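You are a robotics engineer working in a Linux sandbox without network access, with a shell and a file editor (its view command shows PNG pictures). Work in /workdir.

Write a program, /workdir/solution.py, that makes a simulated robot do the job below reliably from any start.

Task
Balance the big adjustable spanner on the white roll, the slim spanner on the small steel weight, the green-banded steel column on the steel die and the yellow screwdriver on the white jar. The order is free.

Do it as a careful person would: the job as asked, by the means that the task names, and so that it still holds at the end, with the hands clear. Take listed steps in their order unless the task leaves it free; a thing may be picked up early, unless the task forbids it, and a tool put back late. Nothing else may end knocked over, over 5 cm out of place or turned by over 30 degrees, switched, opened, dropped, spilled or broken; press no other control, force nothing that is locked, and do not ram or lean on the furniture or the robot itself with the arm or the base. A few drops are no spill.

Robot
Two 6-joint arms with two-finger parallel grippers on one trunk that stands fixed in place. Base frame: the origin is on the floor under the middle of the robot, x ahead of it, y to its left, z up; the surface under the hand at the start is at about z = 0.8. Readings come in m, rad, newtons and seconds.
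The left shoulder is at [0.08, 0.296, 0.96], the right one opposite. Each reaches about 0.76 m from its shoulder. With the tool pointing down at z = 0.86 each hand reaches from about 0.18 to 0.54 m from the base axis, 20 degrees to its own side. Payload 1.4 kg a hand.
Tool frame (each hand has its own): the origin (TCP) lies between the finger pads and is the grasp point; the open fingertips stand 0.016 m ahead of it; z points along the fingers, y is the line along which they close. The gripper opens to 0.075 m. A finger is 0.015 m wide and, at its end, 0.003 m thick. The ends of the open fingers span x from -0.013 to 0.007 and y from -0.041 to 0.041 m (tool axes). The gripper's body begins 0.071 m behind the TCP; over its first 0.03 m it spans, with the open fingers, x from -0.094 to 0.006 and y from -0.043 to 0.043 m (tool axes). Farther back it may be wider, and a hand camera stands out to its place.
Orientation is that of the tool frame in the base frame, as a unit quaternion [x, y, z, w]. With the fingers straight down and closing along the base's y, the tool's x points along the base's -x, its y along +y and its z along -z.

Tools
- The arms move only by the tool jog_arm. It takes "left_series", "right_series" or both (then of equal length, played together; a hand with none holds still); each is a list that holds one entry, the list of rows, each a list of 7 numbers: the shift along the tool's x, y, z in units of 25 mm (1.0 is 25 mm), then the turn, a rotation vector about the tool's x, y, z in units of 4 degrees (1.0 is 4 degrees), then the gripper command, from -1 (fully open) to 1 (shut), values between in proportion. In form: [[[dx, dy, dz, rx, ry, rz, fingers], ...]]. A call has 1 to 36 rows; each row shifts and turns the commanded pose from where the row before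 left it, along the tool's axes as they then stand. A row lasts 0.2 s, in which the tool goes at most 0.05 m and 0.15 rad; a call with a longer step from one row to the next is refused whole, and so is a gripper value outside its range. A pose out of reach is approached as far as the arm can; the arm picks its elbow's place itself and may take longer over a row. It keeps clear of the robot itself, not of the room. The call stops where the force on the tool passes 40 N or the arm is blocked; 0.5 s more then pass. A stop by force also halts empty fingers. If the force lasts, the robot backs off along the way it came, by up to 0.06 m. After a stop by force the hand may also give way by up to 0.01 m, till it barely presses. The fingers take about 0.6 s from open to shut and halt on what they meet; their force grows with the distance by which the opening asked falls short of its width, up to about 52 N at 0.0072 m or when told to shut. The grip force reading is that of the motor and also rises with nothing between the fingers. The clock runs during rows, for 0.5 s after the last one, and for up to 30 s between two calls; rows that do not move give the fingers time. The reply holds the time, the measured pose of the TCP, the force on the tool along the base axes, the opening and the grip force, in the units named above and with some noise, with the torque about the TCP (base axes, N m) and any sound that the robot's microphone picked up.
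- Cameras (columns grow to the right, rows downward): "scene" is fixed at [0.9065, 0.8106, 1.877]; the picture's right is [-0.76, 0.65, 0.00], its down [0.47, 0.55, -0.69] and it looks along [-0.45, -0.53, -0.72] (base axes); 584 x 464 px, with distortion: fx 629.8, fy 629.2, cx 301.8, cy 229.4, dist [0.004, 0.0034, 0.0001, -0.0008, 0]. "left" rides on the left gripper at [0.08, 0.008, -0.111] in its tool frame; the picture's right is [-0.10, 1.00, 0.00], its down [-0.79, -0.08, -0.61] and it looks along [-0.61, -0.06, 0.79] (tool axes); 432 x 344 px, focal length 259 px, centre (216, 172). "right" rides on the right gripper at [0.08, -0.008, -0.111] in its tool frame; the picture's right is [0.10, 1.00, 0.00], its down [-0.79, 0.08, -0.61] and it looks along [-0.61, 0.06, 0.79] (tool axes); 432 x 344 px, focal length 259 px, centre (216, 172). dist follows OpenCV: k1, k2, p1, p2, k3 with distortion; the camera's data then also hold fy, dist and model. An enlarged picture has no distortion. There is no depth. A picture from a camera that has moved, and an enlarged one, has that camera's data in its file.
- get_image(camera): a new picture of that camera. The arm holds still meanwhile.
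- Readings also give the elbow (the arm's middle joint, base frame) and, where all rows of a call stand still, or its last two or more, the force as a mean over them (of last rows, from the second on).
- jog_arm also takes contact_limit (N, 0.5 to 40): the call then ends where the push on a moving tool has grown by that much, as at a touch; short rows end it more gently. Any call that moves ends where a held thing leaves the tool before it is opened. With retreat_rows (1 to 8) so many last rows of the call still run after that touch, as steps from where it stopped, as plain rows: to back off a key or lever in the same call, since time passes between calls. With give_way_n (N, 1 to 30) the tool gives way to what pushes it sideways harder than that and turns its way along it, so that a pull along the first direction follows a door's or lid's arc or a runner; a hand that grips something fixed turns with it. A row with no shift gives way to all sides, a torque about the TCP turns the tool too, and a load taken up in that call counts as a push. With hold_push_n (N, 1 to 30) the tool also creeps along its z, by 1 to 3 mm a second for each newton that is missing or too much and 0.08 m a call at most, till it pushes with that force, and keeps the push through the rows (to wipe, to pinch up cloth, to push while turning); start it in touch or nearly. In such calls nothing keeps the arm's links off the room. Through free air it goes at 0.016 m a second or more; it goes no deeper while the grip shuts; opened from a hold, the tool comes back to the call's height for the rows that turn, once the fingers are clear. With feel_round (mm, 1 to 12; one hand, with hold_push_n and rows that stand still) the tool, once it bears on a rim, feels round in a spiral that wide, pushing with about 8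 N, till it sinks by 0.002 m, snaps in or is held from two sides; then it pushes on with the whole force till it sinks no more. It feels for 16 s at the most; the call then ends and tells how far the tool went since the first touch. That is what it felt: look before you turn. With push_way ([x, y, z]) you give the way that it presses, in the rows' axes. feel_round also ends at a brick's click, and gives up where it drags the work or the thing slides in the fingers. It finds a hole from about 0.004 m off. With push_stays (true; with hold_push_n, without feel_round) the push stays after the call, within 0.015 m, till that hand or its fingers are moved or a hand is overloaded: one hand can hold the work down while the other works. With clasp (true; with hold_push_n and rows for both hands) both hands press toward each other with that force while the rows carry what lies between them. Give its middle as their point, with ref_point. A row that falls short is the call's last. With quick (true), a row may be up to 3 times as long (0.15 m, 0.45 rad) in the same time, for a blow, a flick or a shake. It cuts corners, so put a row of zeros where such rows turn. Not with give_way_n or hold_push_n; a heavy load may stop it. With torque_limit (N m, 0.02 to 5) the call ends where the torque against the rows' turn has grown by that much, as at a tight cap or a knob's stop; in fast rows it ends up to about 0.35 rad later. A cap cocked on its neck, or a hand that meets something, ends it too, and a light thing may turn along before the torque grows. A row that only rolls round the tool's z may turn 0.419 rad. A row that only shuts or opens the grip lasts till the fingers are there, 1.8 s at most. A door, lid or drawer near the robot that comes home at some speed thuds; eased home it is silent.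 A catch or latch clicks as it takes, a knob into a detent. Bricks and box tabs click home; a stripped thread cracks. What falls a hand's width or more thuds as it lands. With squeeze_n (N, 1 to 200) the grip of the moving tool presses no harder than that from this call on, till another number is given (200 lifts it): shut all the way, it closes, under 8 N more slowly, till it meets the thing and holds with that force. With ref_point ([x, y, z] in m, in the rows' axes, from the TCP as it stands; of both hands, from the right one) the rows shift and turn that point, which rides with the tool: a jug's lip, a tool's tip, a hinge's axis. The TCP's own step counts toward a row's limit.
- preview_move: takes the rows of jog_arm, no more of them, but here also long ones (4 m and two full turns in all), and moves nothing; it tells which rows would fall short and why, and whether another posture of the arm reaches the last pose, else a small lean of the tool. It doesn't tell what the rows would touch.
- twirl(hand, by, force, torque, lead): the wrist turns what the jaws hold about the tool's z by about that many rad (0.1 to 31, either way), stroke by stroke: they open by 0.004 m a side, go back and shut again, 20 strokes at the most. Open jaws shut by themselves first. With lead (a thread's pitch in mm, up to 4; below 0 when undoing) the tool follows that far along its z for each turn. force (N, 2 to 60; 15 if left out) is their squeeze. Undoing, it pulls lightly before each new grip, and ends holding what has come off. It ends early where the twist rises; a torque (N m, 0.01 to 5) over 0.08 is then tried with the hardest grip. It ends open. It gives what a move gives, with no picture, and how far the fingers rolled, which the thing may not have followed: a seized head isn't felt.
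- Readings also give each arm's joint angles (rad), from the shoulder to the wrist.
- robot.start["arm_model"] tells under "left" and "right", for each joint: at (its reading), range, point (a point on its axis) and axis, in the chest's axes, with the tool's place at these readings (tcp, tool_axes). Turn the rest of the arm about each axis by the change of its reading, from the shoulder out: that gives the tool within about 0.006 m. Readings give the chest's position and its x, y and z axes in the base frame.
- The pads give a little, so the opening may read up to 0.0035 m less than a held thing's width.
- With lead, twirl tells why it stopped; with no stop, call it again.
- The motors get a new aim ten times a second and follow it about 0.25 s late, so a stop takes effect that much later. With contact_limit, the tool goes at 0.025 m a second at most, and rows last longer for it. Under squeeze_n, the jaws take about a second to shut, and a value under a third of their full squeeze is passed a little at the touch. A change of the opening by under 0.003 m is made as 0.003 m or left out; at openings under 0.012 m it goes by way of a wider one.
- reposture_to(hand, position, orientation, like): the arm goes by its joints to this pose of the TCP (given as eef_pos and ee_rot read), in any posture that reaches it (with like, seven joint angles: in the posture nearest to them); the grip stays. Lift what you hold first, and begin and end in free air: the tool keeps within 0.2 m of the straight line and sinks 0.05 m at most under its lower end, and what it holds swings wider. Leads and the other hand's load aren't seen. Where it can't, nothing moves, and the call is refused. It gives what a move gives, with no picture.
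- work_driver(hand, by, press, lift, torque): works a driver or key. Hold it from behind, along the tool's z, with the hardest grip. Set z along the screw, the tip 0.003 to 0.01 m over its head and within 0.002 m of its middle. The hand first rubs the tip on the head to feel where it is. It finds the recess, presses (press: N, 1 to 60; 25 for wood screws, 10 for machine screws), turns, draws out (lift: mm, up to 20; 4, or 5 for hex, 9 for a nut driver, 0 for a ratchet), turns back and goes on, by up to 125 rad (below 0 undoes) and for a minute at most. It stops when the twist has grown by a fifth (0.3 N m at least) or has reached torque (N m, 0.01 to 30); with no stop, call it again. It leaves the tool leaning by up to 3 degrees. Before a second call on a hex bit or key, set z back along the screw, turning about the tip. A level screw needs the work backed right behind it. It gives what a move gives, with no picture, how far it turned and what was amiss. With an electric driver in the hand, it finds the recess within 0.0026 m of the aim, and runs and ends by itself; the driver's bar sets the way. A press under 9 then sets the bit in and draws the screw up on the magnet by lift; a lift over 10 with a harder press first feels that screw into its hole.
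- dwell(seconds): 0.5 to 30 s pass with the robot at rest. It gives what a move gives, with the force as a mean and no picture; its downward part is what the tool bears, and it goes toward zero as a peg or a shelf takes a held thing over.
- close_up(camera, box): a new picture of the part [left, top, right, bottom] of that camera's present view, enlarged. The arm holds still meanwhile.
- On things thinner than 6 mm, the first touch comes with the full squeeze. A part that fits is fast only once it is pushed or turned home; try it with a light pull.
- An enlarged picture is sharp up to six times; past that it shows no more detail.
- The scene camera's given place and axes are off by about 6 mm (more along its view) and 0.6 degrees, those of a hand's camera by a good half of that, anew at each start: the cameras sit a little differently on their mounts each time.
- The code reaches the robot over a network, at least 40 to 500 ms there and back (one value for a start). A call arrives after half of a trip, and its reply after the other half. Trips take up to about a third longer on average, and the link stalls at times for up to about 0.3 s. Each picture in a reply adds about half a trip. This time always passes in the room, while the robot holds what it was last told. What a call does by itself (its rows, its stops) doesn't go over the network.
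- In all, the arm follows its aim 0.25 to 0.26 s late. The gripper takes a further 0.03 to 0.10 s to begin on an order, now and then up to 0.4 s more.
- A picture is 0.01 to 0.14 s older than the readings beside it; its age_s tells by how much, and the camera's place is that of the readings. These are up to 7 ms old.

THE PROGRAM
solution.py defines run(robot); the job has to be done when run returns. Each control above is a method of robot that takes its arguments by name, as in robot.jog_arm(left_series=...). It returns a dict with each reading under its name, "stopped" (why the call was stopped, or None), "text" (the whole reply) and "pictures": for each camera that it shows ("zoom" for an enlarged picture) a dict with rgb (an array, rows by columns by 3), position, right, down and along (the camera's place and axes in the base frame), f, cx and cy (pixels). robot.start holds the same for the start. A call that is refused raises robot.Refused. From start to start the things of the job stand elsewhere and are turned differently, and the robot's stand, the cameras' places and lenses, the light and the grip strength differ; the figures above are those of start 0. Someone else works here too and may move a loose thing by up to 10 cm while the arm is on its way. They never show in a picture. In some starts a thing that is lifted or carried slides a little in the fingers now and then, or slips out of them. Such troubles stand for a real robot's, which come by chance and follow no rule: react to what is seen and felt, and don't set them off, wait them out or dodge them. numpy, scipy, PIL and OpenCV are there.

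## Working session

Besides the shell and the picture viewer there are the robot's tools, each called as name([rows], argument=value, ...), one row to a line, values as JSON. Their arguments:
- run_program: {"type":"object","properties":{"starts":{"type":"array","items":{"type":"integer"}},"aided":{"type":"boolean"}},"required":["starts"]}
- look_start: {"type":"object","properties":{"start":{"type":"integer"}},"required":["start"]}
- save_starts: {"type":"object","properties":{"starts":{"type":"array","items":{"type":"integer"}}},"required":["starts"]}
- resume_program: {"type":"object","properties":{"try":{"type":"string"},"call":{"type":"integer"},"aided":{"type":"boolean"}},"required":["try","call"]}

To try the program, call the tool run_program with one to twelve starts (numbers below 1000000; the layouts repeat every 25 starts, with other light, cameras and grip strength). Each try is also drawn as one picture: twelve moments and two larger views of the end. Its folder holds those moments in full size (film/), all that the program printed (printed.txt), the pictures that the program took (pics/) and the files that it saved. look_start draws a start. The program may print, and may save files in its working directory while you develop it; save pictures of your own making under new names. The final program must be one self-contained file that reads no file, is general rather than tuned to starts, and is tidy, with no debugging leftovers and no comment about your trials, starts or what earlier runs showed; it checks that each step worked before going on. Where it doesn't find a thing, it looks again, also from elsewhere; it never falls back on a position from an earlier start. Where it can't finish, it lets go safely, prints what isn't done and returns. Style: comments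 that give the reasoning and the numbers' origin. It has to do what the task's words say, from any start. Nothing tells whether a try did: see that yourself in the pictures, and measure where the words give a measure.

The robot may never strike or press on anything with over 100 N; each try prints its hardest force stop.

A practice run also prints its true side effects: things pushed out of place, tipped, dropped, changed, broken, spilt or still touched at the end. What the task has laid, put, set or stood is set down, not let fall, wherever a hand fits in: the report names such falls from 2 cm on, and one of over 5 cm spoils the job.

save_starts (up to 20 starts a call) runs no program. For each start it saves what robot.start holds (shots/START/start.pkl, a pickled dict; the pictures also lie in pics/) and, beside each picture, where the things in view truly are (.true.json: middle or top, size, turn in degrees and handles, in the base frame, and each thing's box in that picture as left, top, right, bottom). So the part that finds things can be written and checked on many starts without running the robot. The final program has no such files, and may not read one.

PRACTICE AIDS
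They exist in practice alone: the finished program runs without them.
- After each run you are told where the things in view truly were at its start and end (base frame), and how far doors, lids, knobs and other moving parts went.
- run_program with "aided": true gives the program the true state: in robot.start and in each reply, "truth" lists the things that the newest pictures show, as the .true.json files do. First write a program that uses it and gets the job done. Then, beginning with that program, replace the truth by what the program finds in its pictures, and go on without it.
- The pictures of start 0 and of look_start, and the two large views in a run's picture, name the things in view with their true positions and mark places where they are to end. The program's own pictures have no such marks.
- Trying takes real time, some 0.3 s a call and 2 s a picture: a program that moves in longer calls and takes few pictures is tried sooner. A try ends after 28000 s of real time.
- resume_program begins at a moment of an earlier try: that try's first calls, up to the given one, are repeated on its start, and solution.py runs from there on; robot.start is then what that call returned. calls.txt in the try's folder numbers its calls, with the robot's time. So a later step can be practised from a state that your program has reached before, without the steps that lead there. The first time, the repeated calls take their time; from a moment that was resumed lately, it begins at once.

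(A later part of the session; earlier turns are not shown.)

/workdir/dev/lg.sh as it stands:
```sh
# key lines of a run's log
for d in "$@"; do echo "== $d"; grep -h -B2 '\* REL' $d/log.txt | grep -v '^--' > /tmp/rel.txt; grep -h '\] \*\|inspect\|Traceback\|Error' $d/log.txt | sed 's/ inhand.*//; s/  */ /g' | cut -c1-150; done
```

run_program(starts=[106,110,111,113,116,117], aided=true)

```text
start 106: the program ran to its end; ended at 431 s after 313 calls; force stops 0; side effects: none; picture: runs/022_start106/film.png
truly, at the start (base frame, m): adjustable spanner middle [0.403, -0.158, 0.808], turned -73.0 degrees; label roll middle [0.412, -0.491, 0.82], turned -153.0 degrees; spanner middle [0.439, 0.027, 0.804], turned -21.0 degrees; test weight middle [0.446, 0.112, 0.823], turned -116.0 degrees; green-banded steel column middle [0.544, -0.301, 0.807], turned -62.0 degrees; pellet die middle [0.517, -0.159, 0.833], turned -90.0 degrees; flat screwdriver middle [0.593, 0.212, 0.815], turned -7.0 degrees; blending jar middle [0.384, 0.213, 0.842], turned 179.0 degrees
truly, at the end (base frame, m): adjustable spanner middle [0.433, -0.477, 0.846], turned -150.0 degrees; label roll middle [0.412, -0.491, 0.82], turned -153.0 degrees; spanner middle [0.44, 0.113, 0.848], turned 1.0 degrees; test weight middle [0.446, 0.112, 0.823], turned -116.0 degrees; green-banded steel column middle [0.517, -0.158, 0.873], turned 20.0 degrees; pellet die middle [0.517, -0.159, 0.833], turned -90.0 degrees; flat screwdriver middle [0.413, 0.214, 0.9], turned 0.0 degrees; blending jar middle [0.384, 0.213, 0.842], turned 179.0 degrees
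truly, parts that move: middle monitor panel turns from -4 (shut) to 18 (open) degrees: -0.1 at the start, -0.1 to -0.1 on the way, -0.1 at the end; columns drawer slides from 0 (shut) to 380 (open) mm: 0 at the start, 0 to 0 on the way, 0 at the end; guard columns drawer slides from 0 (shut) to 380 (open) mm: 0 at the start, 0 to 0 on the way, 0 at the end; left monitor panel turns from -4 (shut) to 18 (open) degrees: -0.1 at the start, -0.1 to -0.1 on the way, -0.1 at the end; data computer power key slides from 0 (shut) to 3 (open) mm: -0 at the start, -0 to -0 on the way, -0 at the end
All four tools were seen balanced on their supports, with the hands clear.

start 110: the program ran to its end; ended at 401 s after 316 calls; force stops 0; side effects: none; picture: runs/022_start110/film.png
truly, at the start (base frame, m): adjustable spanner middle [0.324, -0.155, 0.808], turned 75.0 degrees; label roll middle [0.322, -0.461, 0.82], turned -82.0 degrees; spanner middle [0.313, 0.095, 0.804], turned -73.0 degrees; test weight middle [0.42, 0.105, 0.823], turned -40.0 degrees; green-banded steel column middle [0.494, -0.238, 0.807], turned -165.0 degrees; pellet die middle [0.421, -0.148, 0.833], turned 68.0 degrees; flat screwdriver middle [0.535, 0.245, 0.815], turned 108.0 degrees; blending jar middle [0.393, 0.266, 0.842], turned -19.0 degrees; pen middle [0.63, -0.026, 0.805], turned -90.0 degrees; columns drawer middle [0.45, 0.1, 0.622], slid to 0.0 (shut 0.0, open 0.38)
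truly, at the end (base frame, m): adjustable spanner middle [0.297, -0.462, 0.846], turned 0.0 degrees; label roll middle [0.322, -0.461, 0.82], turned -82.0 degrees; spanner middle [0.416, 0.097, 0.848], turned 71.0 degrees; test weight middle [0.42, 0.105, 0.823], turned -40.0 degrees; green-banded steel column middle [0.419, -0.148, 0.873], turned -180.0 degrees; pellet die middle [0.421, -0.148, 0.833], turned 68.0 degrees; flat screwdriver middle [0.37, 0.284, 0.9], turned 140.0 degrees; blending jar middle [0.393, 0.266, 0.842], turned -19.0 degrees
truly, parts that move: columns drawer slides from 0 (shut) to 380 (open) mm: 0 at the start, 0 to 0 on the way, 0 at the end; guard columns drawer slides from 0 (shut) to 380 (open) mm: 0 at the start, 0 to 0 on the way, 0 at the end; left monitor panel turns from -4 (shut) to 18 (open) degrees: -0.1 at the start, -0.1 to -0.1 on the way, -0.1 at the end; middle monitor panel turns from -4 (shut) to 18 (open) degrees: -0.1 at the start, -0.1 to -0.1 on the way, -0.1 at the end
All four tools were seen balanced on their supports, with the hands clear.

start 111: the program ran to its end; ended at 356 s after 334 calls; force stops 0; side effects: none; picture: runs/022_start111/film.png
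truly, at the start (base frame, m): adjustable spanner middle [0.432, -0.064, 0.808], turned 89.0 degrees; label roll middle [0.544, -0.287, 0.82], turned -108.0 degrees; spanner middle [0.468, 0.218, 0.804], turned 89.0 degrees; test weight middle [0.596, 0.198, 0.823], turned 106.0 degrees; green-banded steel column middle [0.594, 0.099, 0.807], turned 0.0 degrees; pellet die middle [0.548, 0.004, 0.833], turned 4.0 degrees; flat screwdriver middle [0.589, 0.347, 0.815], turned -84.0 degrees; blending jar middle [0.416, 0.429, 0.842], turned -130.0 degrees
truly, at the end (base frame, m): adjustable spanner middle [0.518, -0.289, 0.846], turned -1.0 degrees; label roll middle [0.544, -0.287, 0.82], turned -108.0 degrees; spanner middle [0.602, 0.194, 0.848], turned 160.0 degrees; test weight middle [0.596, 0.198, 0.823], turned 106.0 degrees; green-banded steel column middle [0.549, 0.003, 0.873], turned -30.0 degrees; pellet die middle [0.548, 0.004, 0.833], turned 4.0 degrees; flat screwdriver middle [0.442, 0.43, 0.9], turned 0.0 degrees; blending jar middle [0.416, 0.429, 0.842], turned -130.0 degrees
truly, parts that move: middle monitor panel turns from -4 (shut) to 18 (open) degrees: -0.1 at the start, -0.1 to -0.1 on the way, -0.1 at the end; columns drawer slides from 0 (shut) to 380 (open) mm: 0 at the start, 0 to 0 on the way, 0 at the end; left monitor panel turns from -4 (shut) to 18 (open) degrees: -0.1 at the start, -0.1 to -0.1 on the way, -0.1 at the end; data computer power key slides from 0 (shut) to 3 (open) mm: -0 at the start, -0 to -0 on the way, -0 at the end
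All four tools were seen balanced on their supports, with the hands clear.

start 113: the program ran to its end; ended at 379 s after 345 calls; force stops 0; side effects: none; picture: runs/022_start113/film.png
truly, at the start (base frame, m): adjustable spanner middle [0.326, -0.285, 0.808], turned 89.0 degrees; label roll middle [0.507, -0.502, 0.82], turned 16.0 degrees; spanner middle [0.362, -0.01, 0.804], turned -99.0 degrees; test weight middle [0.448, -0.042, 0.823], turned 126.0 degrees; green-banded steel column middle [0.515, -0.328, 0.807], turned 5.0 degrees; pellet die middle [0.413, -0.239, 0.833], turned 156.0 degrees; flat screwdriver middle [0.559, -0.043, 0.815], turned 83.0 degrees; blending jar middle [0.446, 0.112, 0.842], turned 142.0 degrees; keyboard middle [0.55, 0.57, 0.813], turned -86.0 degrees; pen middle [0.63, -0.169, 0.805], turned -90.0 degrees; computer mouse middle [0.689, 0.218, 0.819], turned -75.0 degrees; left monitor panel middle [0.728, 0.425, 1.067], turned to -0.1 degrees (shut -4.0, open 18.0)
truly, at the end (base frame, m): adjustable spanner middle [0.482, -0.503, 0.846], turned 0.0 degrees; label roll middle [0.507, -0.502, 0.82], turned 16.0 degrees; spanner middle [0.455, -0.038, 0.848], turned -150.0 degrees; test weight middle [0.448, -0.042, 0.823], turned 126.0 degrees; green-banded steel column middle [0.414, -0.238, 0.873], turned 0.0 degrees; pellet die middle [0.413, -0.239, 0.833], turned 156.0 degrees; flat screwdriver middle [0.474, 0.124, 0.9], turned 20.0 degrees; blending jar middle [0.447, 0.113, 0.842], turned 142.0 degrees
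truly, parts that move: left monitor panel turns from -4 (shut) to 18 (open) degrees: -0.1 at the start, -0.1 to -0.1 on the way, -0.1 at the end; middle monitor panel turns from -4 (shut) to 18 (open) degrees: -0.1 at the start, -0.1 to -0.1 on the way, -0.1 at the end; columns drawer slides from 0 (shut) to 380 (open) mm: 0 at the start, 0 to 0 on the way, 0 at the end
slim spanner: the slim spanner is not seen where it was
All four tools were seen balanced on their supports, with the hands clear.

start 116: the program ran to its end; ended at 351 s after 308 calls; force stops 0; side effects: none; picture: runs/022_start116/film.png
truly, at the start (base frame, m): adjustable spanner middle [0.461, -0.322, 0.808], turned -30.0 degrees; label roll middle [0.376, -0.583, 0.82], turned -54.0 degrees; spanner middle [0.407, -0.013, 0.804], turned -78.0 degrees; test weight middle [0.488, -0.022, 0.823], turned -58.0 degrees; green-banded steel column middle [0.577, -0.447, 0.807], turned -10.0 degrees; pellet die middle [0.455, -0.2, 0.833], turned 98.0 degrees; flat screwdriver middle [0.571, -0.103, 0.815], turned 77.0 degrees; blending jar middle [0.369, 0.153, 0.842], turned 103.0 degrees
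truly, at the end (base frame, m): adjustable spanner middle [0.35, -0.584, 0.846], turned 0.0 degrees; label roll middle [0.376, -0.583, 0.82], turned -54.0 degrees; spanner middle [0.496, -0.018, 0.848], turned -149.0 degrees; test weight middle [0.488, -0.022, 0.823], turned -58.0 degrees; green-banded steel column middle [0.457, -0.201, 0.873], turned -70.0 degrees; pellet die middle [0.455, -0.2, 0.833], turned 98.0 degrees; flat screwdriver middle [0.394, 0.168, 0.9], turned 31.0 degrees; blending jar middle [0.369, 0.153, 0.842], turned 103.0 degrees
truly, parts that move: middle monitor panel turns from -4 (shut) to 18 (open) degrees: -0.1 at the start, -0.1 to -0.1 on the way, -0.1 at the end; column oven door turns from 0 (shut) to 110 (open) degrees: 0 at the start, 0 to 0 on the way, 0 at the end; columns drawer slides from 0 (shut) to 380 (open) mm: 0 at the start, 0 to 0 on the way, 0 at the end
All four tools were seen balanced on their supports, with the hands clear.

start 117: the program ran to its end; ended at 417 s after 336 calls; force stops 0; side effects: none; picture: runs/022_start117/film.png
truly, at the start (base frame, m): adjustable spanner middle [0.44, -0.194, 0.808], turned 2.0 degrees; label roll middle [0.383, -0.279, 0.82], turned -169.0 degrees; spanner middle [0.352, 0.195, 0.804], turned 67.0 degrees; test weight middle [0.436, 0.085, 0.823], turned 180.0 degrees; green-banded steel column middle [0.535, 0.006, 0.807], turned -144.0 degrees; pellet die middle [0.4, -0.097, 0.833], turned 18.0 degrees; flat screwdriver middle [0.539, 0.166, 0.815], turned 163.0 degrees; blending jar middle [0.422, 0.462, 0.842], turned -6.0 degrees; columns drawer middle [0.5, 0.05, 0.622], slid to 0.0 (shut 0.0, open 0.38)
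truly, at the end (base frame, m): adjustable spanner middle [0.36, -0.28, 0.846], turned -1.0 degrees; label roll middle [0.383, -0.279, 0.82], turned -169.0 degrees; spanner middle [0.431, 0.082, 0.848], turned 39.0 degrees; test weight middle [0.436, 0.085, 0.823], turned 180.0 degrees; green-banded steel column middle [0.399, -0.099, 0.873], turned 100.0 degrees; pellet die middle [0.4, -0.097, 0.833], turned 18.0 degrees; flat screwdriver middle [0.393, 0.461, 0.9], turned -180.0 degrees; blending jar middle [0.422, 0.462, 0.842], turned -6.0 degrees
truly, parts that move: columns drawer slides from 0 (shut) to 380 (open) mm: 0 at the start, 0 to 0 on the way, 0 at the end; middle monitor panel turns from -4 (shut) to 18 (open) degrees: -0.1 at the start, -0.1 to -0.1 on the way, -0.1 at the end; left monitor panel turns from -4 (shut) to 18 (open) degrees: -0.1 at the start, -0.1 to -0.1 on the way, -0.1 at the end
adjustable spanner: the adjustable spanner is not seen where it was
All four tools were seen balanced on their supports, with the hands clear.
```

```bash
cd /workdir; sh dev/lg.sh runs/022_*
```

```text
== runs/022_start106
[18] inspect adj 0.00 sli 0.00 col 0.00 scr 0.00 rol 0.00 wei 0.78 die 0.00 jar 0.00
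[18] * MOVE adju right f1 g12 l0 t0 0.0
[81] * REL rest [-0.8 -0.5 0.2 -0.7 0.6] true 1.2,1.6 z848 t1
[92] inspect adj 0.54B sli 0.69 col 0.59 scr 0.60 rol 0.86 wei 0.76 die 0.53 jar 0.62
[92] * MOVE slim left f0 g28 l15 t0 0.2
[158] * REL rest [-0. 0.4 0.6 -0.1 -0.2] true -1.0,-1.1 z848 t0
[169] inspect adj 0.54B sli 0.69B col 0.59 scr 0.63 rol 0.86 wei 0.69 die 0.54 jar 0.63
[169] * MOVE scre left f0 g-50 l10 t0 1.1
[231] * REL rest [-0.5 0.8 -1.3 -0.1 0.1] true 1.0,-1.0 z900 t1
[242] inspect adj 0.54B sli 0.70B col 0.59 scr 0.69B rol 0.87 wei 0.68 die 0.54 jar 0.57
[242] * MOVE colu right f1 g-18 l20 t0 1.1
[302] * REL rest [ 0.2 -1. -0.5 -0.4 0.7] true -0.3,-0.9 z873 t0
[313] inspect adj 0.54B sli 0.70B col 0.66B scr 0.69B rol 0.86 wei 0.68 die 0.54 jar 0.57
== runs/022_start110
[18] inspect adj 0.00 sli 0.00 col 0.00 scr 0.00 rol 0.00 wei 0.82 die 0.00 jar 0.00
[18] * MOVE adju right f0 g4 l5 t0 0.1
[84] * REL rest [ 0.7 0.1 0.2 0.6 -0.2] true 1.0,0.0 z849 t1
[95] inspect adj 0.71B sli 0.71 col 0.59 scr 0.67 rol 0.90 wei 0.80 die 0.60 jar 0.76
[95] * MOVE slim left f0 g28 l0 t0 0.0
[159] * REL rest [-0.4 0.1 0.2 -0.3 -0.4] true 1.9,-1.2 z848 t2
[170] inspect adj 0.71B sli 0.71B col 0.59 scr 0.67 rol 0.89 wei 0.70 die 0.59 jar 0.77
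[170] * MOVE scre left f1 g-50 l10 t-8 0.6
[234] * REL rest [ 0.1 -0.3 -0.6 0.2 0.4] true 0.2,-0.2 z901 t4
[245] inspect adj 0.71B sli 0.71B col 0.59 scr 0.73B rol 0.90 wei 0.72 die 0.59 jar 0.77
[245] * MOVE colu right f0 g18 l5 t0 0.1
[305] * REL rest [-0.1 0.6 -0.4 0.3 -0.6] true -1.0,0.0 z874 t0
[316] inspect adj 0.72B sli 0.71B col 0.63B scr 0.73B rol 0.90 wei 0.72 die 0.64 jar 0.77
== runs/022_start111
[18] inspect adj 0.00 sli 0.00 col 0.00 scr 0.00 rol 0.00 wei 0.80 die 0.00 jar 0.00
[18] * MOVE adju right f0 g4 l10 t0 0.1
[86] * REL rest [ 0.3 -0.6 0.7 0.2 0.6] true 1.0,2.0 z849 t2
[97] inspect adj 0.51B sli 0.67 col 0.50 scr 0.75 rol 0.88 wei 0.80 die 0.61 jar 0.74
[97] * MOVE slim left f1 g-14 l30 t0 1.0
[158] * REL rest [-0.8 1. 2. -0.4 -0.4] true 0.0,-1.7 z849 t1
[169] inspect adj 0.52B sli 0.56B col 0.49 scr 0.74 rol 0.88 wei 0.75 die 0.61 jar 0.74
[169] * MOVE scre left f0 g-50 l-5 t8 0.5
[249] * REL rest [-0. 0.7 6.2 -0.1 0.2] true 4.0,-2.0 z901 t1
[260] inspect adj 0.51B sli 0.57B col 0.49 scr 0.67B rol 0.88 wei 0.76 die 0.61 jar 0.73
[260] * MOVE colu left f0 g18 l35 t0 2.0
[323] * REL rest [ 1.2 -0.5 -1.2 0.2 -0.2] true -0.5,0.9 z873 t0
[334] inspect adj 0.51B sli 0.55B col 0.60B scr 0.66B rol 0.88 wei 0.76 die 0.62 jar 0.73
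== runs/022_start113
[18] * confirm scene colu v12 0.17 no [ 640. -155. 807.] off 213
[19] * confirm scene colu v13 0.13 no [ 640. -135. 807.] off 230
[20] * confirm scene colu v14 0.36 no [370. -10. 807.] off 349
[21] * confirm scene colu v15 0.36 no [372.5 7.5 807. ] off 365
[23] inspect adj 0.00 sli 0.00 col 0.00 scr 0.00 rol 0.00 wei 0.72 die 0.00 jar 0.00
[23] * MOVE adju right f0 g4 l15 t0 0.3
[89] * REL rest [1. 0.8 0.5 0.7 0.8] true 0.0,0.0 z849 t2
[100] inspect adj 0.54B sli 0.62 col 0.61 scr 0.68 rol 0.86 wei 0.73 die 0.62 jar 0.65
[100] * MOVE slim right f1 g-14 l15 t0 0.4
[108] * TRUE slim spanner [0.362, -0.01, 0.804] -99.0 -> [0.311, -0.032, 0.804] -99.0 tilt 1
[114] * TROUBLE the slim spanner is not seen where it was
[120] * SCAN slim spanner
[124] inspect adj 0.00B sli 0.69 col 0.00 scr 0.00 rol 0.00 wei 0.00 die 0.00 jar 0.00
[124] * MOVE slim right f1 g-14 l15 t0 0.3
[187] * REL rest [-0.9 -0.4 -0.7 -0.3 0. ] true 1.1,-0.0 z848 t1
[198] inspect adj 0.55B sli 0.63B col 0.61 scr 0.69 rol 0.85 wei 0.72 die 0.61 jar 0.65
[198] * MOVE scre right f0 g-50 l35 t0 1.8
[261] * REL rest [ 0.3 -0.5 -1.5 -0.3 1.4] true 0.9,-1.1 z900 t2
[272] inspect adj 0.55B sli 0.61B col 0.60 scr 0.63B rol 0.86 wei 0.71 die 0.62 jar 0.64
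[272] * MOVE colu right f0 g18 l10 t0 0.1
[334] * REL rest [ 0.7 0.9 -0.7 0.4 -0.7] true -1.0,-1.0 z873 t1
[345] inspect adj 0.55B sli 0.61B col 0.56B scr 0.64B rol 0.86 wei 0.70 die 0.62 jar 0.65
== runs/022_start116
[20] inspect adj 0.00 sli 0.00 col 0.00 scr 0.00 rol 0.00 wei 0.72 die 0.00 jar 0.00
[20] * MOVE adju right f0 g4 l0 t0 0.0
[79] * REL rest [-0.1 -0.2 0.2 0.6 -0.2] true 1.0,1.0 z848 t1
[90] inspect adj 0.52B sli 0.57 col 0.64 scr 0.69 rol 0.69 wei 0.71 die 0.58 jar 0.70
[90] * MOVE slim right f1 g-14 l25 t0 0.7
[156] * REL rest [-1.2 -0.3 0.9 0.1 -0.1] true 1.9,-0.7 z848 t1
[168] inspect adj 0.52B sli 0.54B col 0.64 scr 0.69 rol 0.69 wei 0.54 die 0.57 jar 0.70
[168] * MOVE scre right f0 g-50 l30 t0 1.4
[226] * REL rest [-0.6 -0.8 -1.4 -0.4 1.2] true 0.8,0.0 z901 t1
[237] inspect adj 0.52B sli 0.55B col 0.64 scr 0.69B rol 0.69 wei 0.55 die 0.57 jar 0.67
[237] * MOVE colu right f1 g-18 l25 t0 0.7
[297] * REL rest [-0.8 -1.3 -0.3 -0.6 0.2] true -1.6,-1.5 z873 t0
[308] inspect adj 0.52B sli 0.56B col 0.63B scr 0.70B rol 0.69 wei 0.56 die 0.58 jar 0.67
== runs/022_start117
[15] * confirm scene die v9 0.17 no [ 385. -132.5 800. ] off 39
[21] * confirm scene slim v15 0.27 no [315. 62.5 803.7] off 138
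[22] inspect adj 0.00 sli 0.00 col 0.00 scr 0.00 rol 0.00 wei 0.76 die 0.00 jar 0.00
[22] * MOVE adju right f0 g4 l0 t0 0.0
[29] * TRUE adjustable spanner [0.44, -0.194, 0.808] 2.0 -> [0.492, -0.192, 0.808] 1.0 tilt 0
[30] * TRUE adjustable spanner [0.492, -0.192, 0.808] 1.0 -> [0.525, -0.191, 0.808] 1.0 tilt 0
[34] * TROUBLE the adjustable spanner is not seen where it was
[41] * confirm scene adju v24 0.21 no [ 445.1 -180.5 807.1] off 81
[43] inspect adj 0.51 sli 0.00 col 0.00 scr 0.00 rol 0.00 wei 0.00 die 0.00 jar 0.00
[43] * MOVE adju right f0 g4 l15 t0 0.3
[107] * REL rest [ 3. -0.2 -0.2 -0. 0.5] true -2.0,0.0 z848 t1
[118] inspect adj 0.47B sli 0.66 col 0.51 scr 0.74 rol 0.75 wei 0.69 die 0.58 jar 0.66
[118] * MOVE scre left f1 g-50 l25 t0 0.8
[181] * REL rest [-0.4 0.7 -1.1 0.4 0.1] true 1.0,-1.0 z901 t0
[192] inspect adj 0.48B sli 0.66 col 0.51 scr 0.56B rol 0.76 wei 0.69 die 0.58 jar 0.67
[192] * MOVE slim left f0 g28 l0 t0 0.0
[256] * REL rest [-0.1 -0.6 -1.6 -0.1 -1.3] true -0.6,-0.0 z848 t0
[267] inspect adj 0.48B sli 0.55B col 0.51 scr 0.58B rol 0.77 wei 0.58 die 0.57 jar 0.67
[267] * MOVE colu left f0 g18 l30 t-8 2.6
[325] * REL rest [ 1.1 -0.5 -0.6 0.1 -0.7] true 1.8,-1.3 z873 t1
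[336] inspect adj 0.60B sli 0.62B col 0.60B scr 0.59B rol 0.76 wei 0.58 die 0.57 jar 0.67
```

View /workdir/runs/022_start113/film.png

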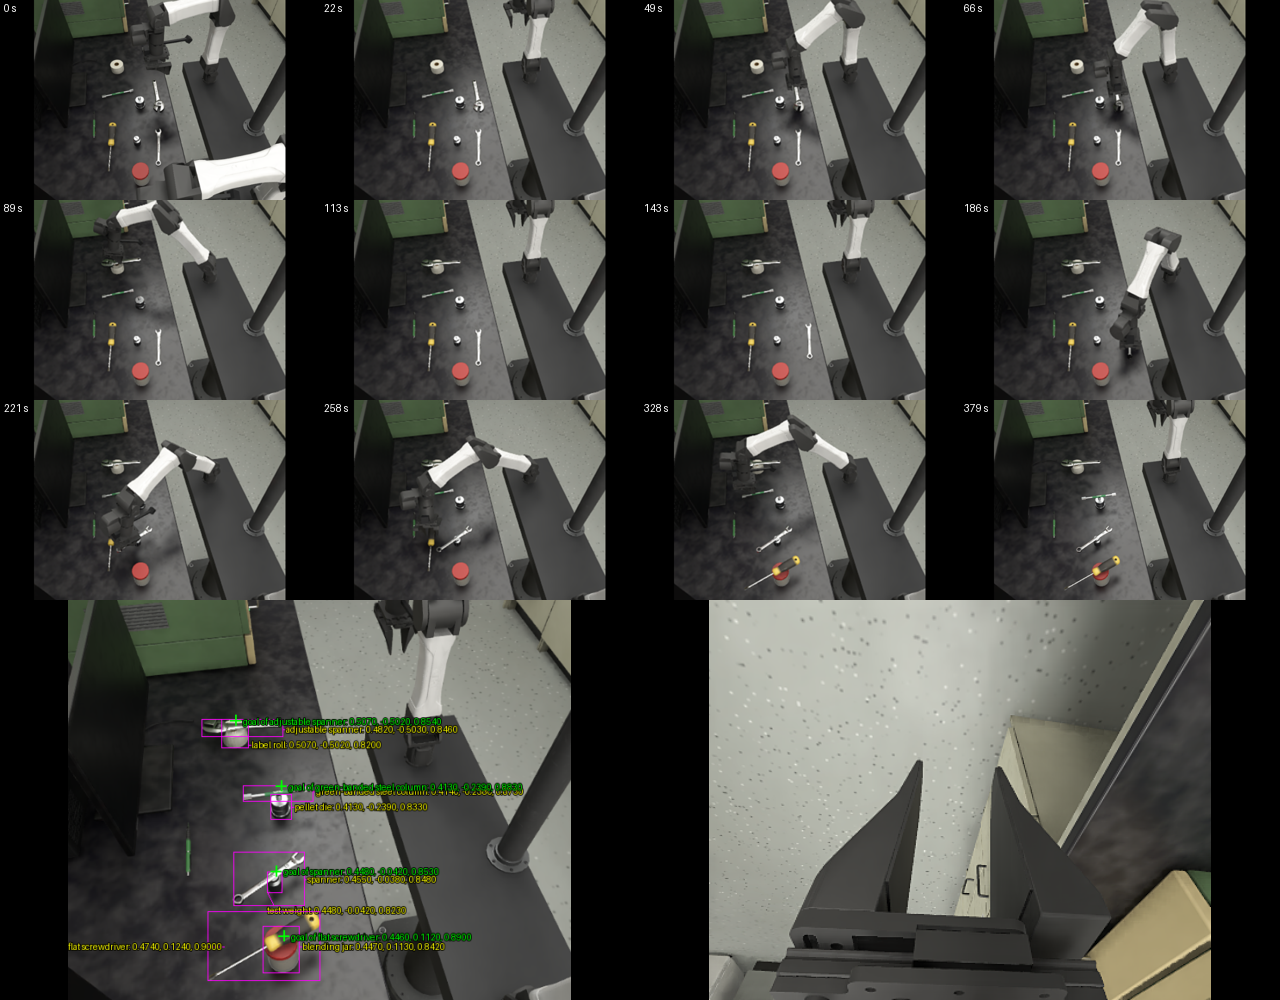

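run_program(starts=[120,121,123,124,125,126,127,128], aided=true)

```text
start 120: the program ran to its end; ended at 528 s after 420 calls; force stops 0; side effects: none; picture: runs/023_start120/film.png
truly, at the start (base frame, m): adjustable spanner middle [0.375, -0.318, 0.808], turned 86.0 degrees; label roll middle [0.339, -0.525, 0.82], turned -170.0 degrees; spanner middle [0.346, -0.061, 0.804], turned -100.0 degrees; test weight middle [0.47, 0.023, 0.823], turned -56.0 degrees; green-banded steel column middle [0.564, -0.366, 0.807], turned -129.0 degrees; pellet die middle [0.529, -0.146, 0.833], turned 96.0 degrees; flat screwdriver middle [0.551, 0.17, 0.815], turned 47.0 degrees; blending jar middle [0.418, 0.323, 0.842], turned 138.0 degrees; pen middle [0.68, -0.17, 0.805], turned -90.0 degrees
truly, at the end (base frame, m): adjustable spanner middle [0.312, -0.526, 0.846], turned 0.0 degrees; label roll middle [0.339, -0.525, 0.82], turned -170.0 degrees; spanner middle [0.391, -0.013, 0.804], turned -46.0 degrees; test weight middle [0.47, 0.023, 0.823], turned -56.0 degrees; green-banded steel column middle [0.53, -0.146, 0.872], turned 130.0 degrees; pellet die middle [0.529, -0.146, 0.833], turned 96.0 degrees; flat screwdriver middle [0.447, 0.324, 0.9], turned 1.0 degrees; blending jar middle [0.418, 0.323, 0.842], turned 138.0 degrees
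truly, parts that move: middle monitor panel turns from -4 (shut) to 18 (open) degrees: -0.1 at the start, -0.1 to -0.1 on the way, -0.1 at the end; column oven door turns from 0 (shut) to 110 (open) degrees: 0 at the start, 0 to 0 on the way, 0 at the end; guard columns drawer slides from 0 (shut) to 380 (open) mm: 0 at the start, 0 to 0 on the way, 0 at the end; left monitor panel turns from -4 (shut) to 18 (open) degrees: -0.1 at the start, -0.1 to -0.1 on the way, -0.1 at the end
slim spanner: stopped in row 11 (left hand): the held thing left the tool; the commanded pose is now the measured one
column: stopped in row 1 (right hand): the held thing left the tool; the commanded pose is now the measured one
column: stopped in row 7 (right hand): the held thing left the tool; the commanded pose is now the measured one
Not done: the slim spanner is not balanced on the weight.

start 121: the program ran to its end; ended at 367 s after 365 calls; force stops 0; side effects: none; picture: runs/023_start121/film.png
truly, at the start (base frame, m): adjustable spanner middle [0.42, -0.103, 0.808], turned -104.0 degrees; label roll middle [0.561, -0.395, 0.82], turned 63.0 degrees; spanner middle [0.42, 0.136, 0.804], turned -99.0 degrees; test weight middle [0.484, 0.113, 0.823], turned -85.0 degrees; green-banded steel column middle [0.618, -0.23, 0.807], turned 171.0 degrees; pellet die middle [0.575, -0.124, 0.833], turned 138.0 degrees; flat screwdriver middle [0.552, 0.139, 0.815], turned 101.0 degrees; blending jar middle [0.4, 0.353, 0.842], turned 116.0 degrees
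truly, at the end (base frame, m): adjustable spanner middle [0.586, -0.395, 0.846], turned 179.0 degrees; label roll middle [0.561, -0.395, 0.82], turned 63.0 degrees; spanner middle [0.48, 0.109, 0.848], turned 50.0 degrees; test weight middle [0.484, 0.113, 0.823], turned -85.0 degrees; green-banded steel column middle [0.576, -0.123, 0.873], turned -159.0 degrees; pellet die middle [0.575, -0.124, 0.833], turned 138.0 degrees; flat screwdriver middle [0.371, 0.352, 0.9], turned -180.0 degrees; blending jar middle [0.4, 0.353, 0.842], turned 116.0 degrees
truly, parts that move: middle monitor panel turns from -4 (shut) to 18 (open) degrees: -0.1 at the start, -0.1 to -0.1 on the way, -0.1 at the end; left monitor panel turns from -4 (shut) to 18 (open) degrees: -0.1 at the start, -0.1 to -0.1 on the way, -0.1 at the end; columns drawer slides from 0 (shut) to 380 (open) mm: 0 at the start, 0 to 0 on the way, 0 at the end
adjustable spanner: the adjustable spanner is not seen where it was
All four tools were seen balanced on their supports, with the hands clear.

start 123: the program ran to its end; ended at 456 s after 318 calls; force stops 0; side effects: none; picture: runs/023_start123/film.png
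truly, at the start (base frame, m): adjustable spanner middle [0.377, -0.244, 0.808], turned -102.0 degrees; label roll middle [0.355, -0.43, 0.82], turned 90.0 degrees; spanner middle [0.473, 0.012, 0.804], turned 15.0 degrees; test weight middle [0.345, 0.089, 0.823], turned 112.0 degrees; green-banded steel column middle [0.56, -0.22, 0.807], turned 118.0 degrees; pellet die middle [0.49, -0.093, 0.833], turned 128.0 degrees; flat screwdriver middle [0.562, 0.236, 0.815], turned -88.0 degrees; blending jar middle [0.462, 0.256, 0.842], turned 64.0 degrees
truly, at the end (base frame, m): adjustable spanner middle [0.376, -0.417, 0.846], turned -150.0 degrees; label roll middle [0.355, -0.43, 0.82], turned 90.0 degrees; spanner middle [0.339, 0.09, 0.848], turned 0.0 degrees; test weight middle [0.345, 0.089, 0.823], turned 112.0 degrees; green-banded steel column middle [0.491, -0.092, 0.873], turned -90.0 degrees; pellet die middle [0.49, -0.093, 0.833], turned 128.0 degrees; flat screwdriver middle [0.461, 0.227, 0.9], turned -90.0 degrees; blending jar middle [0.462, 0.256, 0.842], turned 64.0 degrees
truly, parts that move: middle monitor panel turns from -4 (shut) to 18 (open) degrees: -0.1 at the start, -0.1 to -0.1 on the way, -0.1 at the end; guard columns drawer slides from 0 (shut) to 380 (open) mm: 0 at the start, 0 to 0 on the way, 0 at the end; columns drawer slides from 0 (shut) to 380 (open) mm: 0 at the start, 0 to 0 on the way, 0 at the end; left monitor panel turns from -4 (shut) to 18 (open) degrees: -0.1 at the start, -0.1 to -0.1 on the way, -0.1 at the end
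All four tools were seen balanced on their supports, with the hands clear.

start 124: the program ran to its end; ended at 369 s after 345 calls; force stops 0; side effects: none; picture: runs/023_start124/film.png
truly, at the start (base frame, m): adjustable spanner middle [0.365, -0.252, 0.808], turned -64.0 degrees; label roll middle [0.396, -0.444, 0.82], turned 167.0 degrees; spanner middle [0.454, -0.058, 0.804], turned 174.0 degrees; test weight middle [0.566, 0.011, 0.823], turned 138.0 degrees; green-banded steel column middle [0.526, -0.363, 0.807], turned 64.0 degrees; pellet die middle [0.505, -0.231, 0.833], turned 54.0 degrees; flat screwdriver middle [0.617, 0.143, 0.815], turned -14.0 degrees; blending jar middle [0.495, 0.278, 0.842], turned -129.0 degrees
truly, at the end (base frame, m): adjustable spanner middle [0.371, -0.445, 0.846], turned -1.0 degrees; label roll middle [0.396, -0.444, 0.82], turned 167.0 degrees; spanner middle [0.572, 0.004, 0.848], turned 131.0 degrees; test weight middle [0.566, 0.011, 0.823], turned 138.0 degrees; green-banded steel column middle [0.506, -0.23, 0.873], turned 70.0 degrees; pellet die middle [0.505, -0.231, 0.833], turned 54.0 degrees; flat screwdriver middle [0.525, 0.279, 0.9], turned 1.0 degrees; blending jar middle [0.495, 0.278, 0.842], turned -129.0 degrees
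truly, parts that move: columns drawer slides from 0 (shut) to 380 (open) mm: 0 at the start, 0 to 0 on the way, 0 at the end; middle monitor panel turns from -4 (shut) to 18 (open) degrees: -0.1 at the start, -0.1 to -0.1 on the way, -0.1 at the end; left monitor panel turns from -4 (shut) to 18 (open) degrees: -0.1 at the start, -0.1 to -0.1 on the way, -0.1 at the end
slim spanner: the slim spanner is not seen where it was
All four tools were seen balanced on their supports, with the hands clear.

start 125: the program ran to its end; ended at 354 s after 325 calls; force stops 0; side effects: none; picture: runs/023_start125/film.png
truly, at the start (base frame, m): adjustable spanner middle [0.415, 0.095, 0.808], turned 43.0 degrees; label roll middle [0.521, -0.275, 0.82], turned 25.0 degrees; spanner middle [0.385, 0.341, 0.804], turned 91.0 degrees; test weight middle [0.553, 0.166, 0.823], turned 120.0 degrees; green-banded steel column middle [0.56, -0.16, 0.807], turned 34.0 degrees; pellet die middle [0.579, -0.007, 0.833], turned -35.0 degrees; flat screwdriver middle [0.531, 0.299, 0.815], turned -153.0 degrees; blending jar middle [0.348, 0.485, 0.842], turned -93.0 degrees; middle monitor panel middle [0.788, -0.292, 1.04], turned to -0.1 degrees (shut -4.0, open 18.0); middle monitor middle [0.81, -0.292, 0.949], turned -90.0 degrees; columns drawer middle [0.5, 0.15, 0.622], slid to 0.0 (shut 0.0, open 0.38)
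truly, at the end (base frame, m): adjustable spanner middle [0.497, -0.277, 0.846], turned -1.0 degrees; label roll middle [0.521, -0.275, 0.82], turned 25.0 degrees; spanner middle [0.55, 0.171, 0.848], turned -50.0 degrees; test weight middle [0.553, 0.166, 0.823], turned 120.0 degrees; green-banded steel column middle [0.578, -0.008, 0.873], turned 30.0 degrees; pellet die middle [0.579, -0.007, 0.833], turned -36.0 degrees; flat screwdriver middle [0.317, 0.484, 0.9], turned 180.0 degrees; blending jar middle [0.348, 0.485, 0.842], turned -93.0 degrees
truly, parts that move: middle monitor panel turns from -4 (shut) to 18 (open) degrees: -0.1 at the start, -0.1 to -0.1 on the way, -0.1 at the end; columns drawer slides from 0 (shut) to 380 (open) mm: 0 at the start, 0 to 0 on the way, 0 at the end; left monitor panel turns from -4 (shut) to 18 (open) degrees: -0.1 at the start, -0.1 to -0.1 on the way, -0.1 at the end; guard columns drawer slides from 0 (shut) to 380 (open) mm: 0 at the start, 0 to 0 on the way, 0 at the end
All four tools were seen balanced on their supports, with the hands clear.

start 126: the program ran to its end; ended at 449 s after 344 calls; force stops 0; side effects: none; picture: runs/023_start126/film.png
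truly, at the start (base frame, m): adjustable spanner middle [0.387, -0.155, 0.808], turned 0.0 degrees; label roll middle [0.358, -0.277, 0.82], turned 125.0 degrees; spanner middle [0.393, 0.205, 0.804], turned -81.0 degrees; test weight middle [0.531, 0.155, 0.823], turned -79.0 degrees; green-banded steel column middle [0.604, -0.216, 0.807], turned 37.0 degrees; pellet die middle [0.599, -0.038, 0.833], turned 19.0 degrees; flat screwdriver middle [0.59, 0.205, 0.815], turned -90.0 degrees; blending jar middle [0.391, 0.373, 0.842], turned -106.0 degrees; columns drawer middle [0.5, 0.1, 0.622], slid to 0.0 (shut 0.0, open 0.38)
truly, at the end (base frame, m): adjustable spanner middle [0.335, -0.287, 0.846], turned 20.0 degrees; label roll middle [0.358, -0.277, 0.82], turned 125.0 degrees; spanner middle [0.525, 0.156, 0.848], turned 1.0 degrees; test weight middle [0.531, 0.155, 0.823], turned -79.0 degrees; green-banded steel column middle [0.598, -0.038, 0.873], turned 31.0 degrees; pellet die middle [0.599, -0.038, 0.833], turned 19.0 degrees; flat screwdriver middle [0.424, 0.374, 0.9], turned 0.0 degrees; blending jar middle [0.391, 0.372, 0.842], turned -106.0 degrees
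truly, parts that move: columns drawer slides from 0 (shut) to 380 (open) mm: 0 at the start, 0 to 0 on the way, 0 at the end; left monitor panel turns from -4 (shut) to 18 (open) degrees: -0.1 at the start, -0.1 to -0.1 on the way, -0.1 at the end; guard columns drawer slides from 0 (shut) to 380 (open) mm: 0 at the start, 0 to 0 on the way, 0 at the end; middle monitor panel turns from -4 (shut) to 18 (open) degrees: -0.1 at the start, -0.1 to -0.1 on the way, -0.1 at the end
slim spanner: the slim spanner is not seen where it was
All four tools were seen balanced on their supports, with the hands clear.

start 127: the program ran to its end; ended at 512 s after 402 calls; force stops 0; side effects: none; picture: runs/023_start127/film.png
truly, at the start (base frame, m): adjustable spanner middle [0.402, -0.062, 0.808], turned 85.0 degrees; label roll middle [0.374, -0.273, 0.82], turned 75.0 degrees; spanner middle [0.437, 0.282, 0.804], turned 51.0 degrees; test weight middle [0.509, 0.167, 0.823], turned 122.0 degrees; green-banded steel column middle [0.562, -0.037, 0.807], turned -98.0 degrees; pellet die middle [0.486, -0.039, 0.833], turned 156.0 degrees; flat screwdriver middle [0.599, 0.226, 0.815], turned 81.0 degrees; blending jar middle [0.442, 0.502, 0.842], turned 62.0 degrees; columns drawer middle [0.5, 0.15, 0.622], slid to 0.0 (shut 0.0, open 0.38)
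truly, at the end (base frame, m): adjustable spanner middle [0.349, -0.275, 0.846], turned 0.0 degrees; label roll middle [0.374, -0.273, 0.82], turned 75.0 degrees; spanner middle [0.508, 0.161, 0.848], turned 90.0 degrees; test weight middle [0.509, 0.167, 0.823], turned 122.0 degrees; green-banded steel column middle [0.513, 0.013, 0.873], turned -180.0 degrees; pellet die middle [0.513, 0.012, 0.833], turned 159.0 degrees; flat screwdriver middle [0.415, 0.512, 0.9], turned 159.0 degrees; blending jar middle [0.442, 0.502, 0.842], turned 62.0 degrees
truly, parts that move: columns drawer slides from 0 (shut) to 380 (open) mm: 0 at the start, 0 to 0 on the way, 0 at the end; middle monitor panel turns from -4 (shut) to 18 (open) degrees: -0.1 at the start, -0.1 to -0.1 on the way, -0.1 at the end; left monitor panel turns from -4 (shut) to 18 (open) degrees: -0.1 at the start, -0.1 to -0.1 on the way, -0.1 at the end; guard columns drawer slides from 0 (shut) to 380 (open) mm: 0 at the start, 0 to 0 on the way, 0 at the end
column: the column is not seen where it was
column: the column is not seen where it was
column: the column is not seen where it was
column: the die is not seen where it was
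column: stopped in row 13 (right hand): the held thing left the tool; the commanded pose is now the measured one
All four tools were seen balanced on their supports, with the hands clear.

start 128: the program ran to its end; ended at 361 s after 344 calls; force stops 0; side effects: none; picture: runs/023_start128/film.png
truly, at the start (base frame, m): adjustable spanner middle [0.366, -0.04, 0.808], turned -72.0 degrees; label roll middle [0.368, -0.298, 0.82], turned 60.0 degrees; spanner middle [0.36, 0.167, 0.804], turned -127.0 degrees; test weight middle [0.542, 0.061, 0.823], turned 46.0 degrees; green-banded steel column middle [0.574, -0.012, 0.807], turned -170.0 degrees; pellet die middle [0.519, -0.097, 0.833], turned 155.0 degrees; flat screwdriver middle [0.544, 0.247, 0.815], turned -90.0 degrees; blending jar middle [0.409, 0.395, 0.842], turned -66.0 degrees; columns drawer middle [0.5, 0.1, 0.622], slid to 0.0 (shut 0.0, open 0.38)
truly, at the end (base frame, m): adjustable spanner middle [0.389, -0.283, 0.846], turned -149.0 degrees; label roll middle [0.368, -0.298, 0.82], turned 60.0 degrees; spanner middle [0.548, 0.054, 0.848], turned 131.0 degrees; test weight middle [0.542, 0.061, 0.823], turned 46.0 degrees; green-banded steel column middle [0.52, -0.096, 0.873], turned -178.0 degrees; pellet die middle [0.519, -0.097, 0.833], turned 155.0 degrees; flat screwdriver middle [0.438, 0.396, 0.9], turned 2.0 degrees; blending jar middle [0.409, 0.395, 0.842], turned -66.0 degrees
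truly, parts that move: columns drawer slides from 0 (shut) to 380 (open) mm: 0 at the start, 0 to 0 on the way, 0 at the end; left monitor panel turns from -4 (shut) to 18 (open) degrees: -0.1 at the start, -0.1 to -0.1 on the way, -0.1 at the end; middle monitor panel turns from -4 (shut) to 18 (open) degrees: -0.1 at the start, -0.1 to -0.1 on the way, -0.1 at the end; guard columns drawer slides from 0 (shut) to 380 (open) mm: 0 at the start, 0 to 0 on the way, 0 at the end
slim spanner: the slim spanner is not seen where it was
All four tools were seen balanced on their supports, with the hands clear.
```

```bash
cd /workdir; sh dev/lg.sh runs/023_start120 | sed -n 1,200p | grep -v 'confirm.* no' ; sh dev/lg.sh runs/023_start120 | grep -c confirm; sh dev/lg.sh runs/023_start127 | grep -v 'confirm.* no'
```

```text
== runs/023_start120
[18] inspect adj 0.00 sli 0.00 col 0.00 scr 0.00 rol 0.00 wei 0.74 die 0.00 jar 0.00
[18] * MOVE adju right f0 g4 l0 t0 0.0
[86] * REL rest [-1.4 0. 0.2 1.3 -0.3] true 3.0,1.0 z848 t1
[97] inspect adj 0.69B sli 0.63 col 0.57 scr 0.73 rol 0.68 wei 0.73 die 0.64 jar 0.73
[97] * MOVE slim left f0 g28 l20 t0 0.6
[135] * STOPPED stopped in row 11 (left hand): the held thing left the tool; the comma tcp z 846
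[135] * TROUBLE stopped in row 11 (left hand): the held thing left the tool; the commanded pose is now the
[149] inspect adj 0.00B sli 0.74 col 0.00 scr 0.00 rol 0.00 wei 0.00 die 0.00 jar 0.00
[149] * MOVE scre left f0 g-50 l15 t0 0.3
[208] * REL rest [-0.7 0.4 -0.2 0.3 -0.3] true 1.0,-0.5 z902 t1
[219] inspect adj 0.70B sli 0.76 col 0.58 scr 0.61B rol 0.72 wei 0.73 die 0.64 jar 0.73
[219] * MOVE colu right f0 g18 l25 t0 0.8
[255] * STOPPED stopped in row 1 (right hand): the held thing left the tool; the comma tcp z 836
[255] * TROUBLE stopped in row 1 (right hand): the held thing left the tool; the commanded pose is now the
[262] inspect adj 0.00B sli 0.00 col 0.72 scr 0.00B rol 0.00 wei 0.00 die 0.00 jar 0.00
[262] * MOVE colu right f0 g18 l25 t0 0.7
[296] * STOPPED stopped in row 7 (right hand): the held thing left the tool; the comma tcp z 849
[296] * TROUBLE stopped in row 7 (right hand): the held thing left the tool; the commanded pose is now the
[304] inspect adj 0.00B sli 0.00 col 0.62 scr 0.00B rol 0.00 wei 0.00 die 0.00 jar 0.00
[304] * MOVE colu right f1 g-18 l-10 t0 0.5
[381] * REL rest [ 1. 1.2 -0.7 0.4 0.7] true 0.6,0.8 z872 t90
[392] inspect adj 0.70B sli 0.75 col 0.57B scr 0.62B rol 0.74 wei 0.73 die 0.62 jar 0.73
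[396] * SCAN slim spanner
[408] inspect adj 0.00B sli 0.68 col 0.00B scr 0.00B rol 0.00 wei 0.00 die 0.00 jar 0.00
[420] inspect adj 0.00B sli 0.74 col 0.00B scr 0.00B rol 0.00 wei 0.00 die 0.00 jar 0.00
9
== runs/023_start127
[18] inspect adj 0.00 sli 0.00 col 0.00 scr 0.00 rol 0.00 wei 0.76 die 0.00 jar 0.00
[18] * MOVE adju right f0 g4 l10 t0 0.7
[84] * REL rest [ 0.5 -0.5 0.4 0.2 0.4] true 1.0,1.0 z849 t1
[95] inspect adj 0.65B sli 0.71 col 0.43 scr 0.61 rol 0.90 wei 0.75 die 0.57 jar 0.71
[95] * MOVE scre left f1 g-50 l10 t-16 2.1
[160] * REL rest [-1.1 -0.3 -1.4 0.4 0.5] true 1.5,-0.3 z903 t3
[171] inspect adj 0.66B sli 0.71 col 0.43 scr 0.61B rol 0.90 wei 0.76 die 0.57 jar 0.72
[171] * MOVE slim left f0 g28 l-5 t0 0.2
[235] * REL rest [ 1. 0.3 -0. -0.1 -0. ] true -1.0,-1.0 z848 t1
[246] inspect adj 0.65B sli 0.64B col 0.43 scr 0.60B rol 0.90 wei 0.67 die 0.57 jar 0.72
[246] * MOVE colu right f0 g18 l40 t0 4.7
[248] * TROUBLE the column is not seen where it was
[253] * SCAN column
[257] inspect adj 0.00B sli 0.00B col 0.62 scr 0.00B rol 0.00 wei 0.00 die 0.00 jar 0.00
[257] * MOVE colu right f0 g18 l40 t0 3.8
[259] * TROUBLE the column is not seen where it was
[264] * SCAN column
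[268] inspect adj 0.00B sli 0.00B col 0.63 scr 0.00B rol 0.00 wei 0.00 die 0.00 jar 0.00
[268] * MOVE colu right f0 g18 l40 t0 3.8
[270] * TROUBLE the column is not seen where it was
[275] * SCAN column
[279] inspect adj 0.00B sli 0.00B col 0.62 scr 0.00B rol 0.00 wei 0.00 die 0.00 jar 0.00
[279] * MOVE colu right f0 g18 l40 t0 3.8
[283] * TRUE die [0.486, -0.039, 0.833] 156.0 -> [0.501, -0.012, 0.833] 158.0 tilt 0
[284] * TRUE die [0.501, -0.012, 0.833] 158.0 -> [0.513, 0.012, 0.833] 159.0 tilt 0
[285] * TROUBLE the die is not seen where it was
[294] inspect adj 0.00B sli 0.00B col 0.00 scr 0.00B rol 0.00 wei 0.00 die 0.57 jar 0.00
[294] * MOVE colu right f0 g18 l40 t0 4.3
[324] * STOPPED stopped in row 13 (right hand): the held thing left the tool; the comm tcp z 852
[324] * TROUBLE stopped in row 13 (right hand): the held thing left the tool; the commanded pose is now th
[332] inspect adj 0.00B sli 0.00B col 0.56 scr 0.00B rol 0.00 wei 0.00 die 0.00 jar 0.00
[332] * MOVE colu right f0 g-18 l35 t0 5.0
[391] * REL rest [ 0. 1.1 -1.1 0.3 0.1] true -1.0,1.0 z873 t0
[402] inspect adj 0.66B sli 0.64B col 0.55B scr 0.61B rol 0.90 wei 0.68 die 0.58 jar 0.72
```

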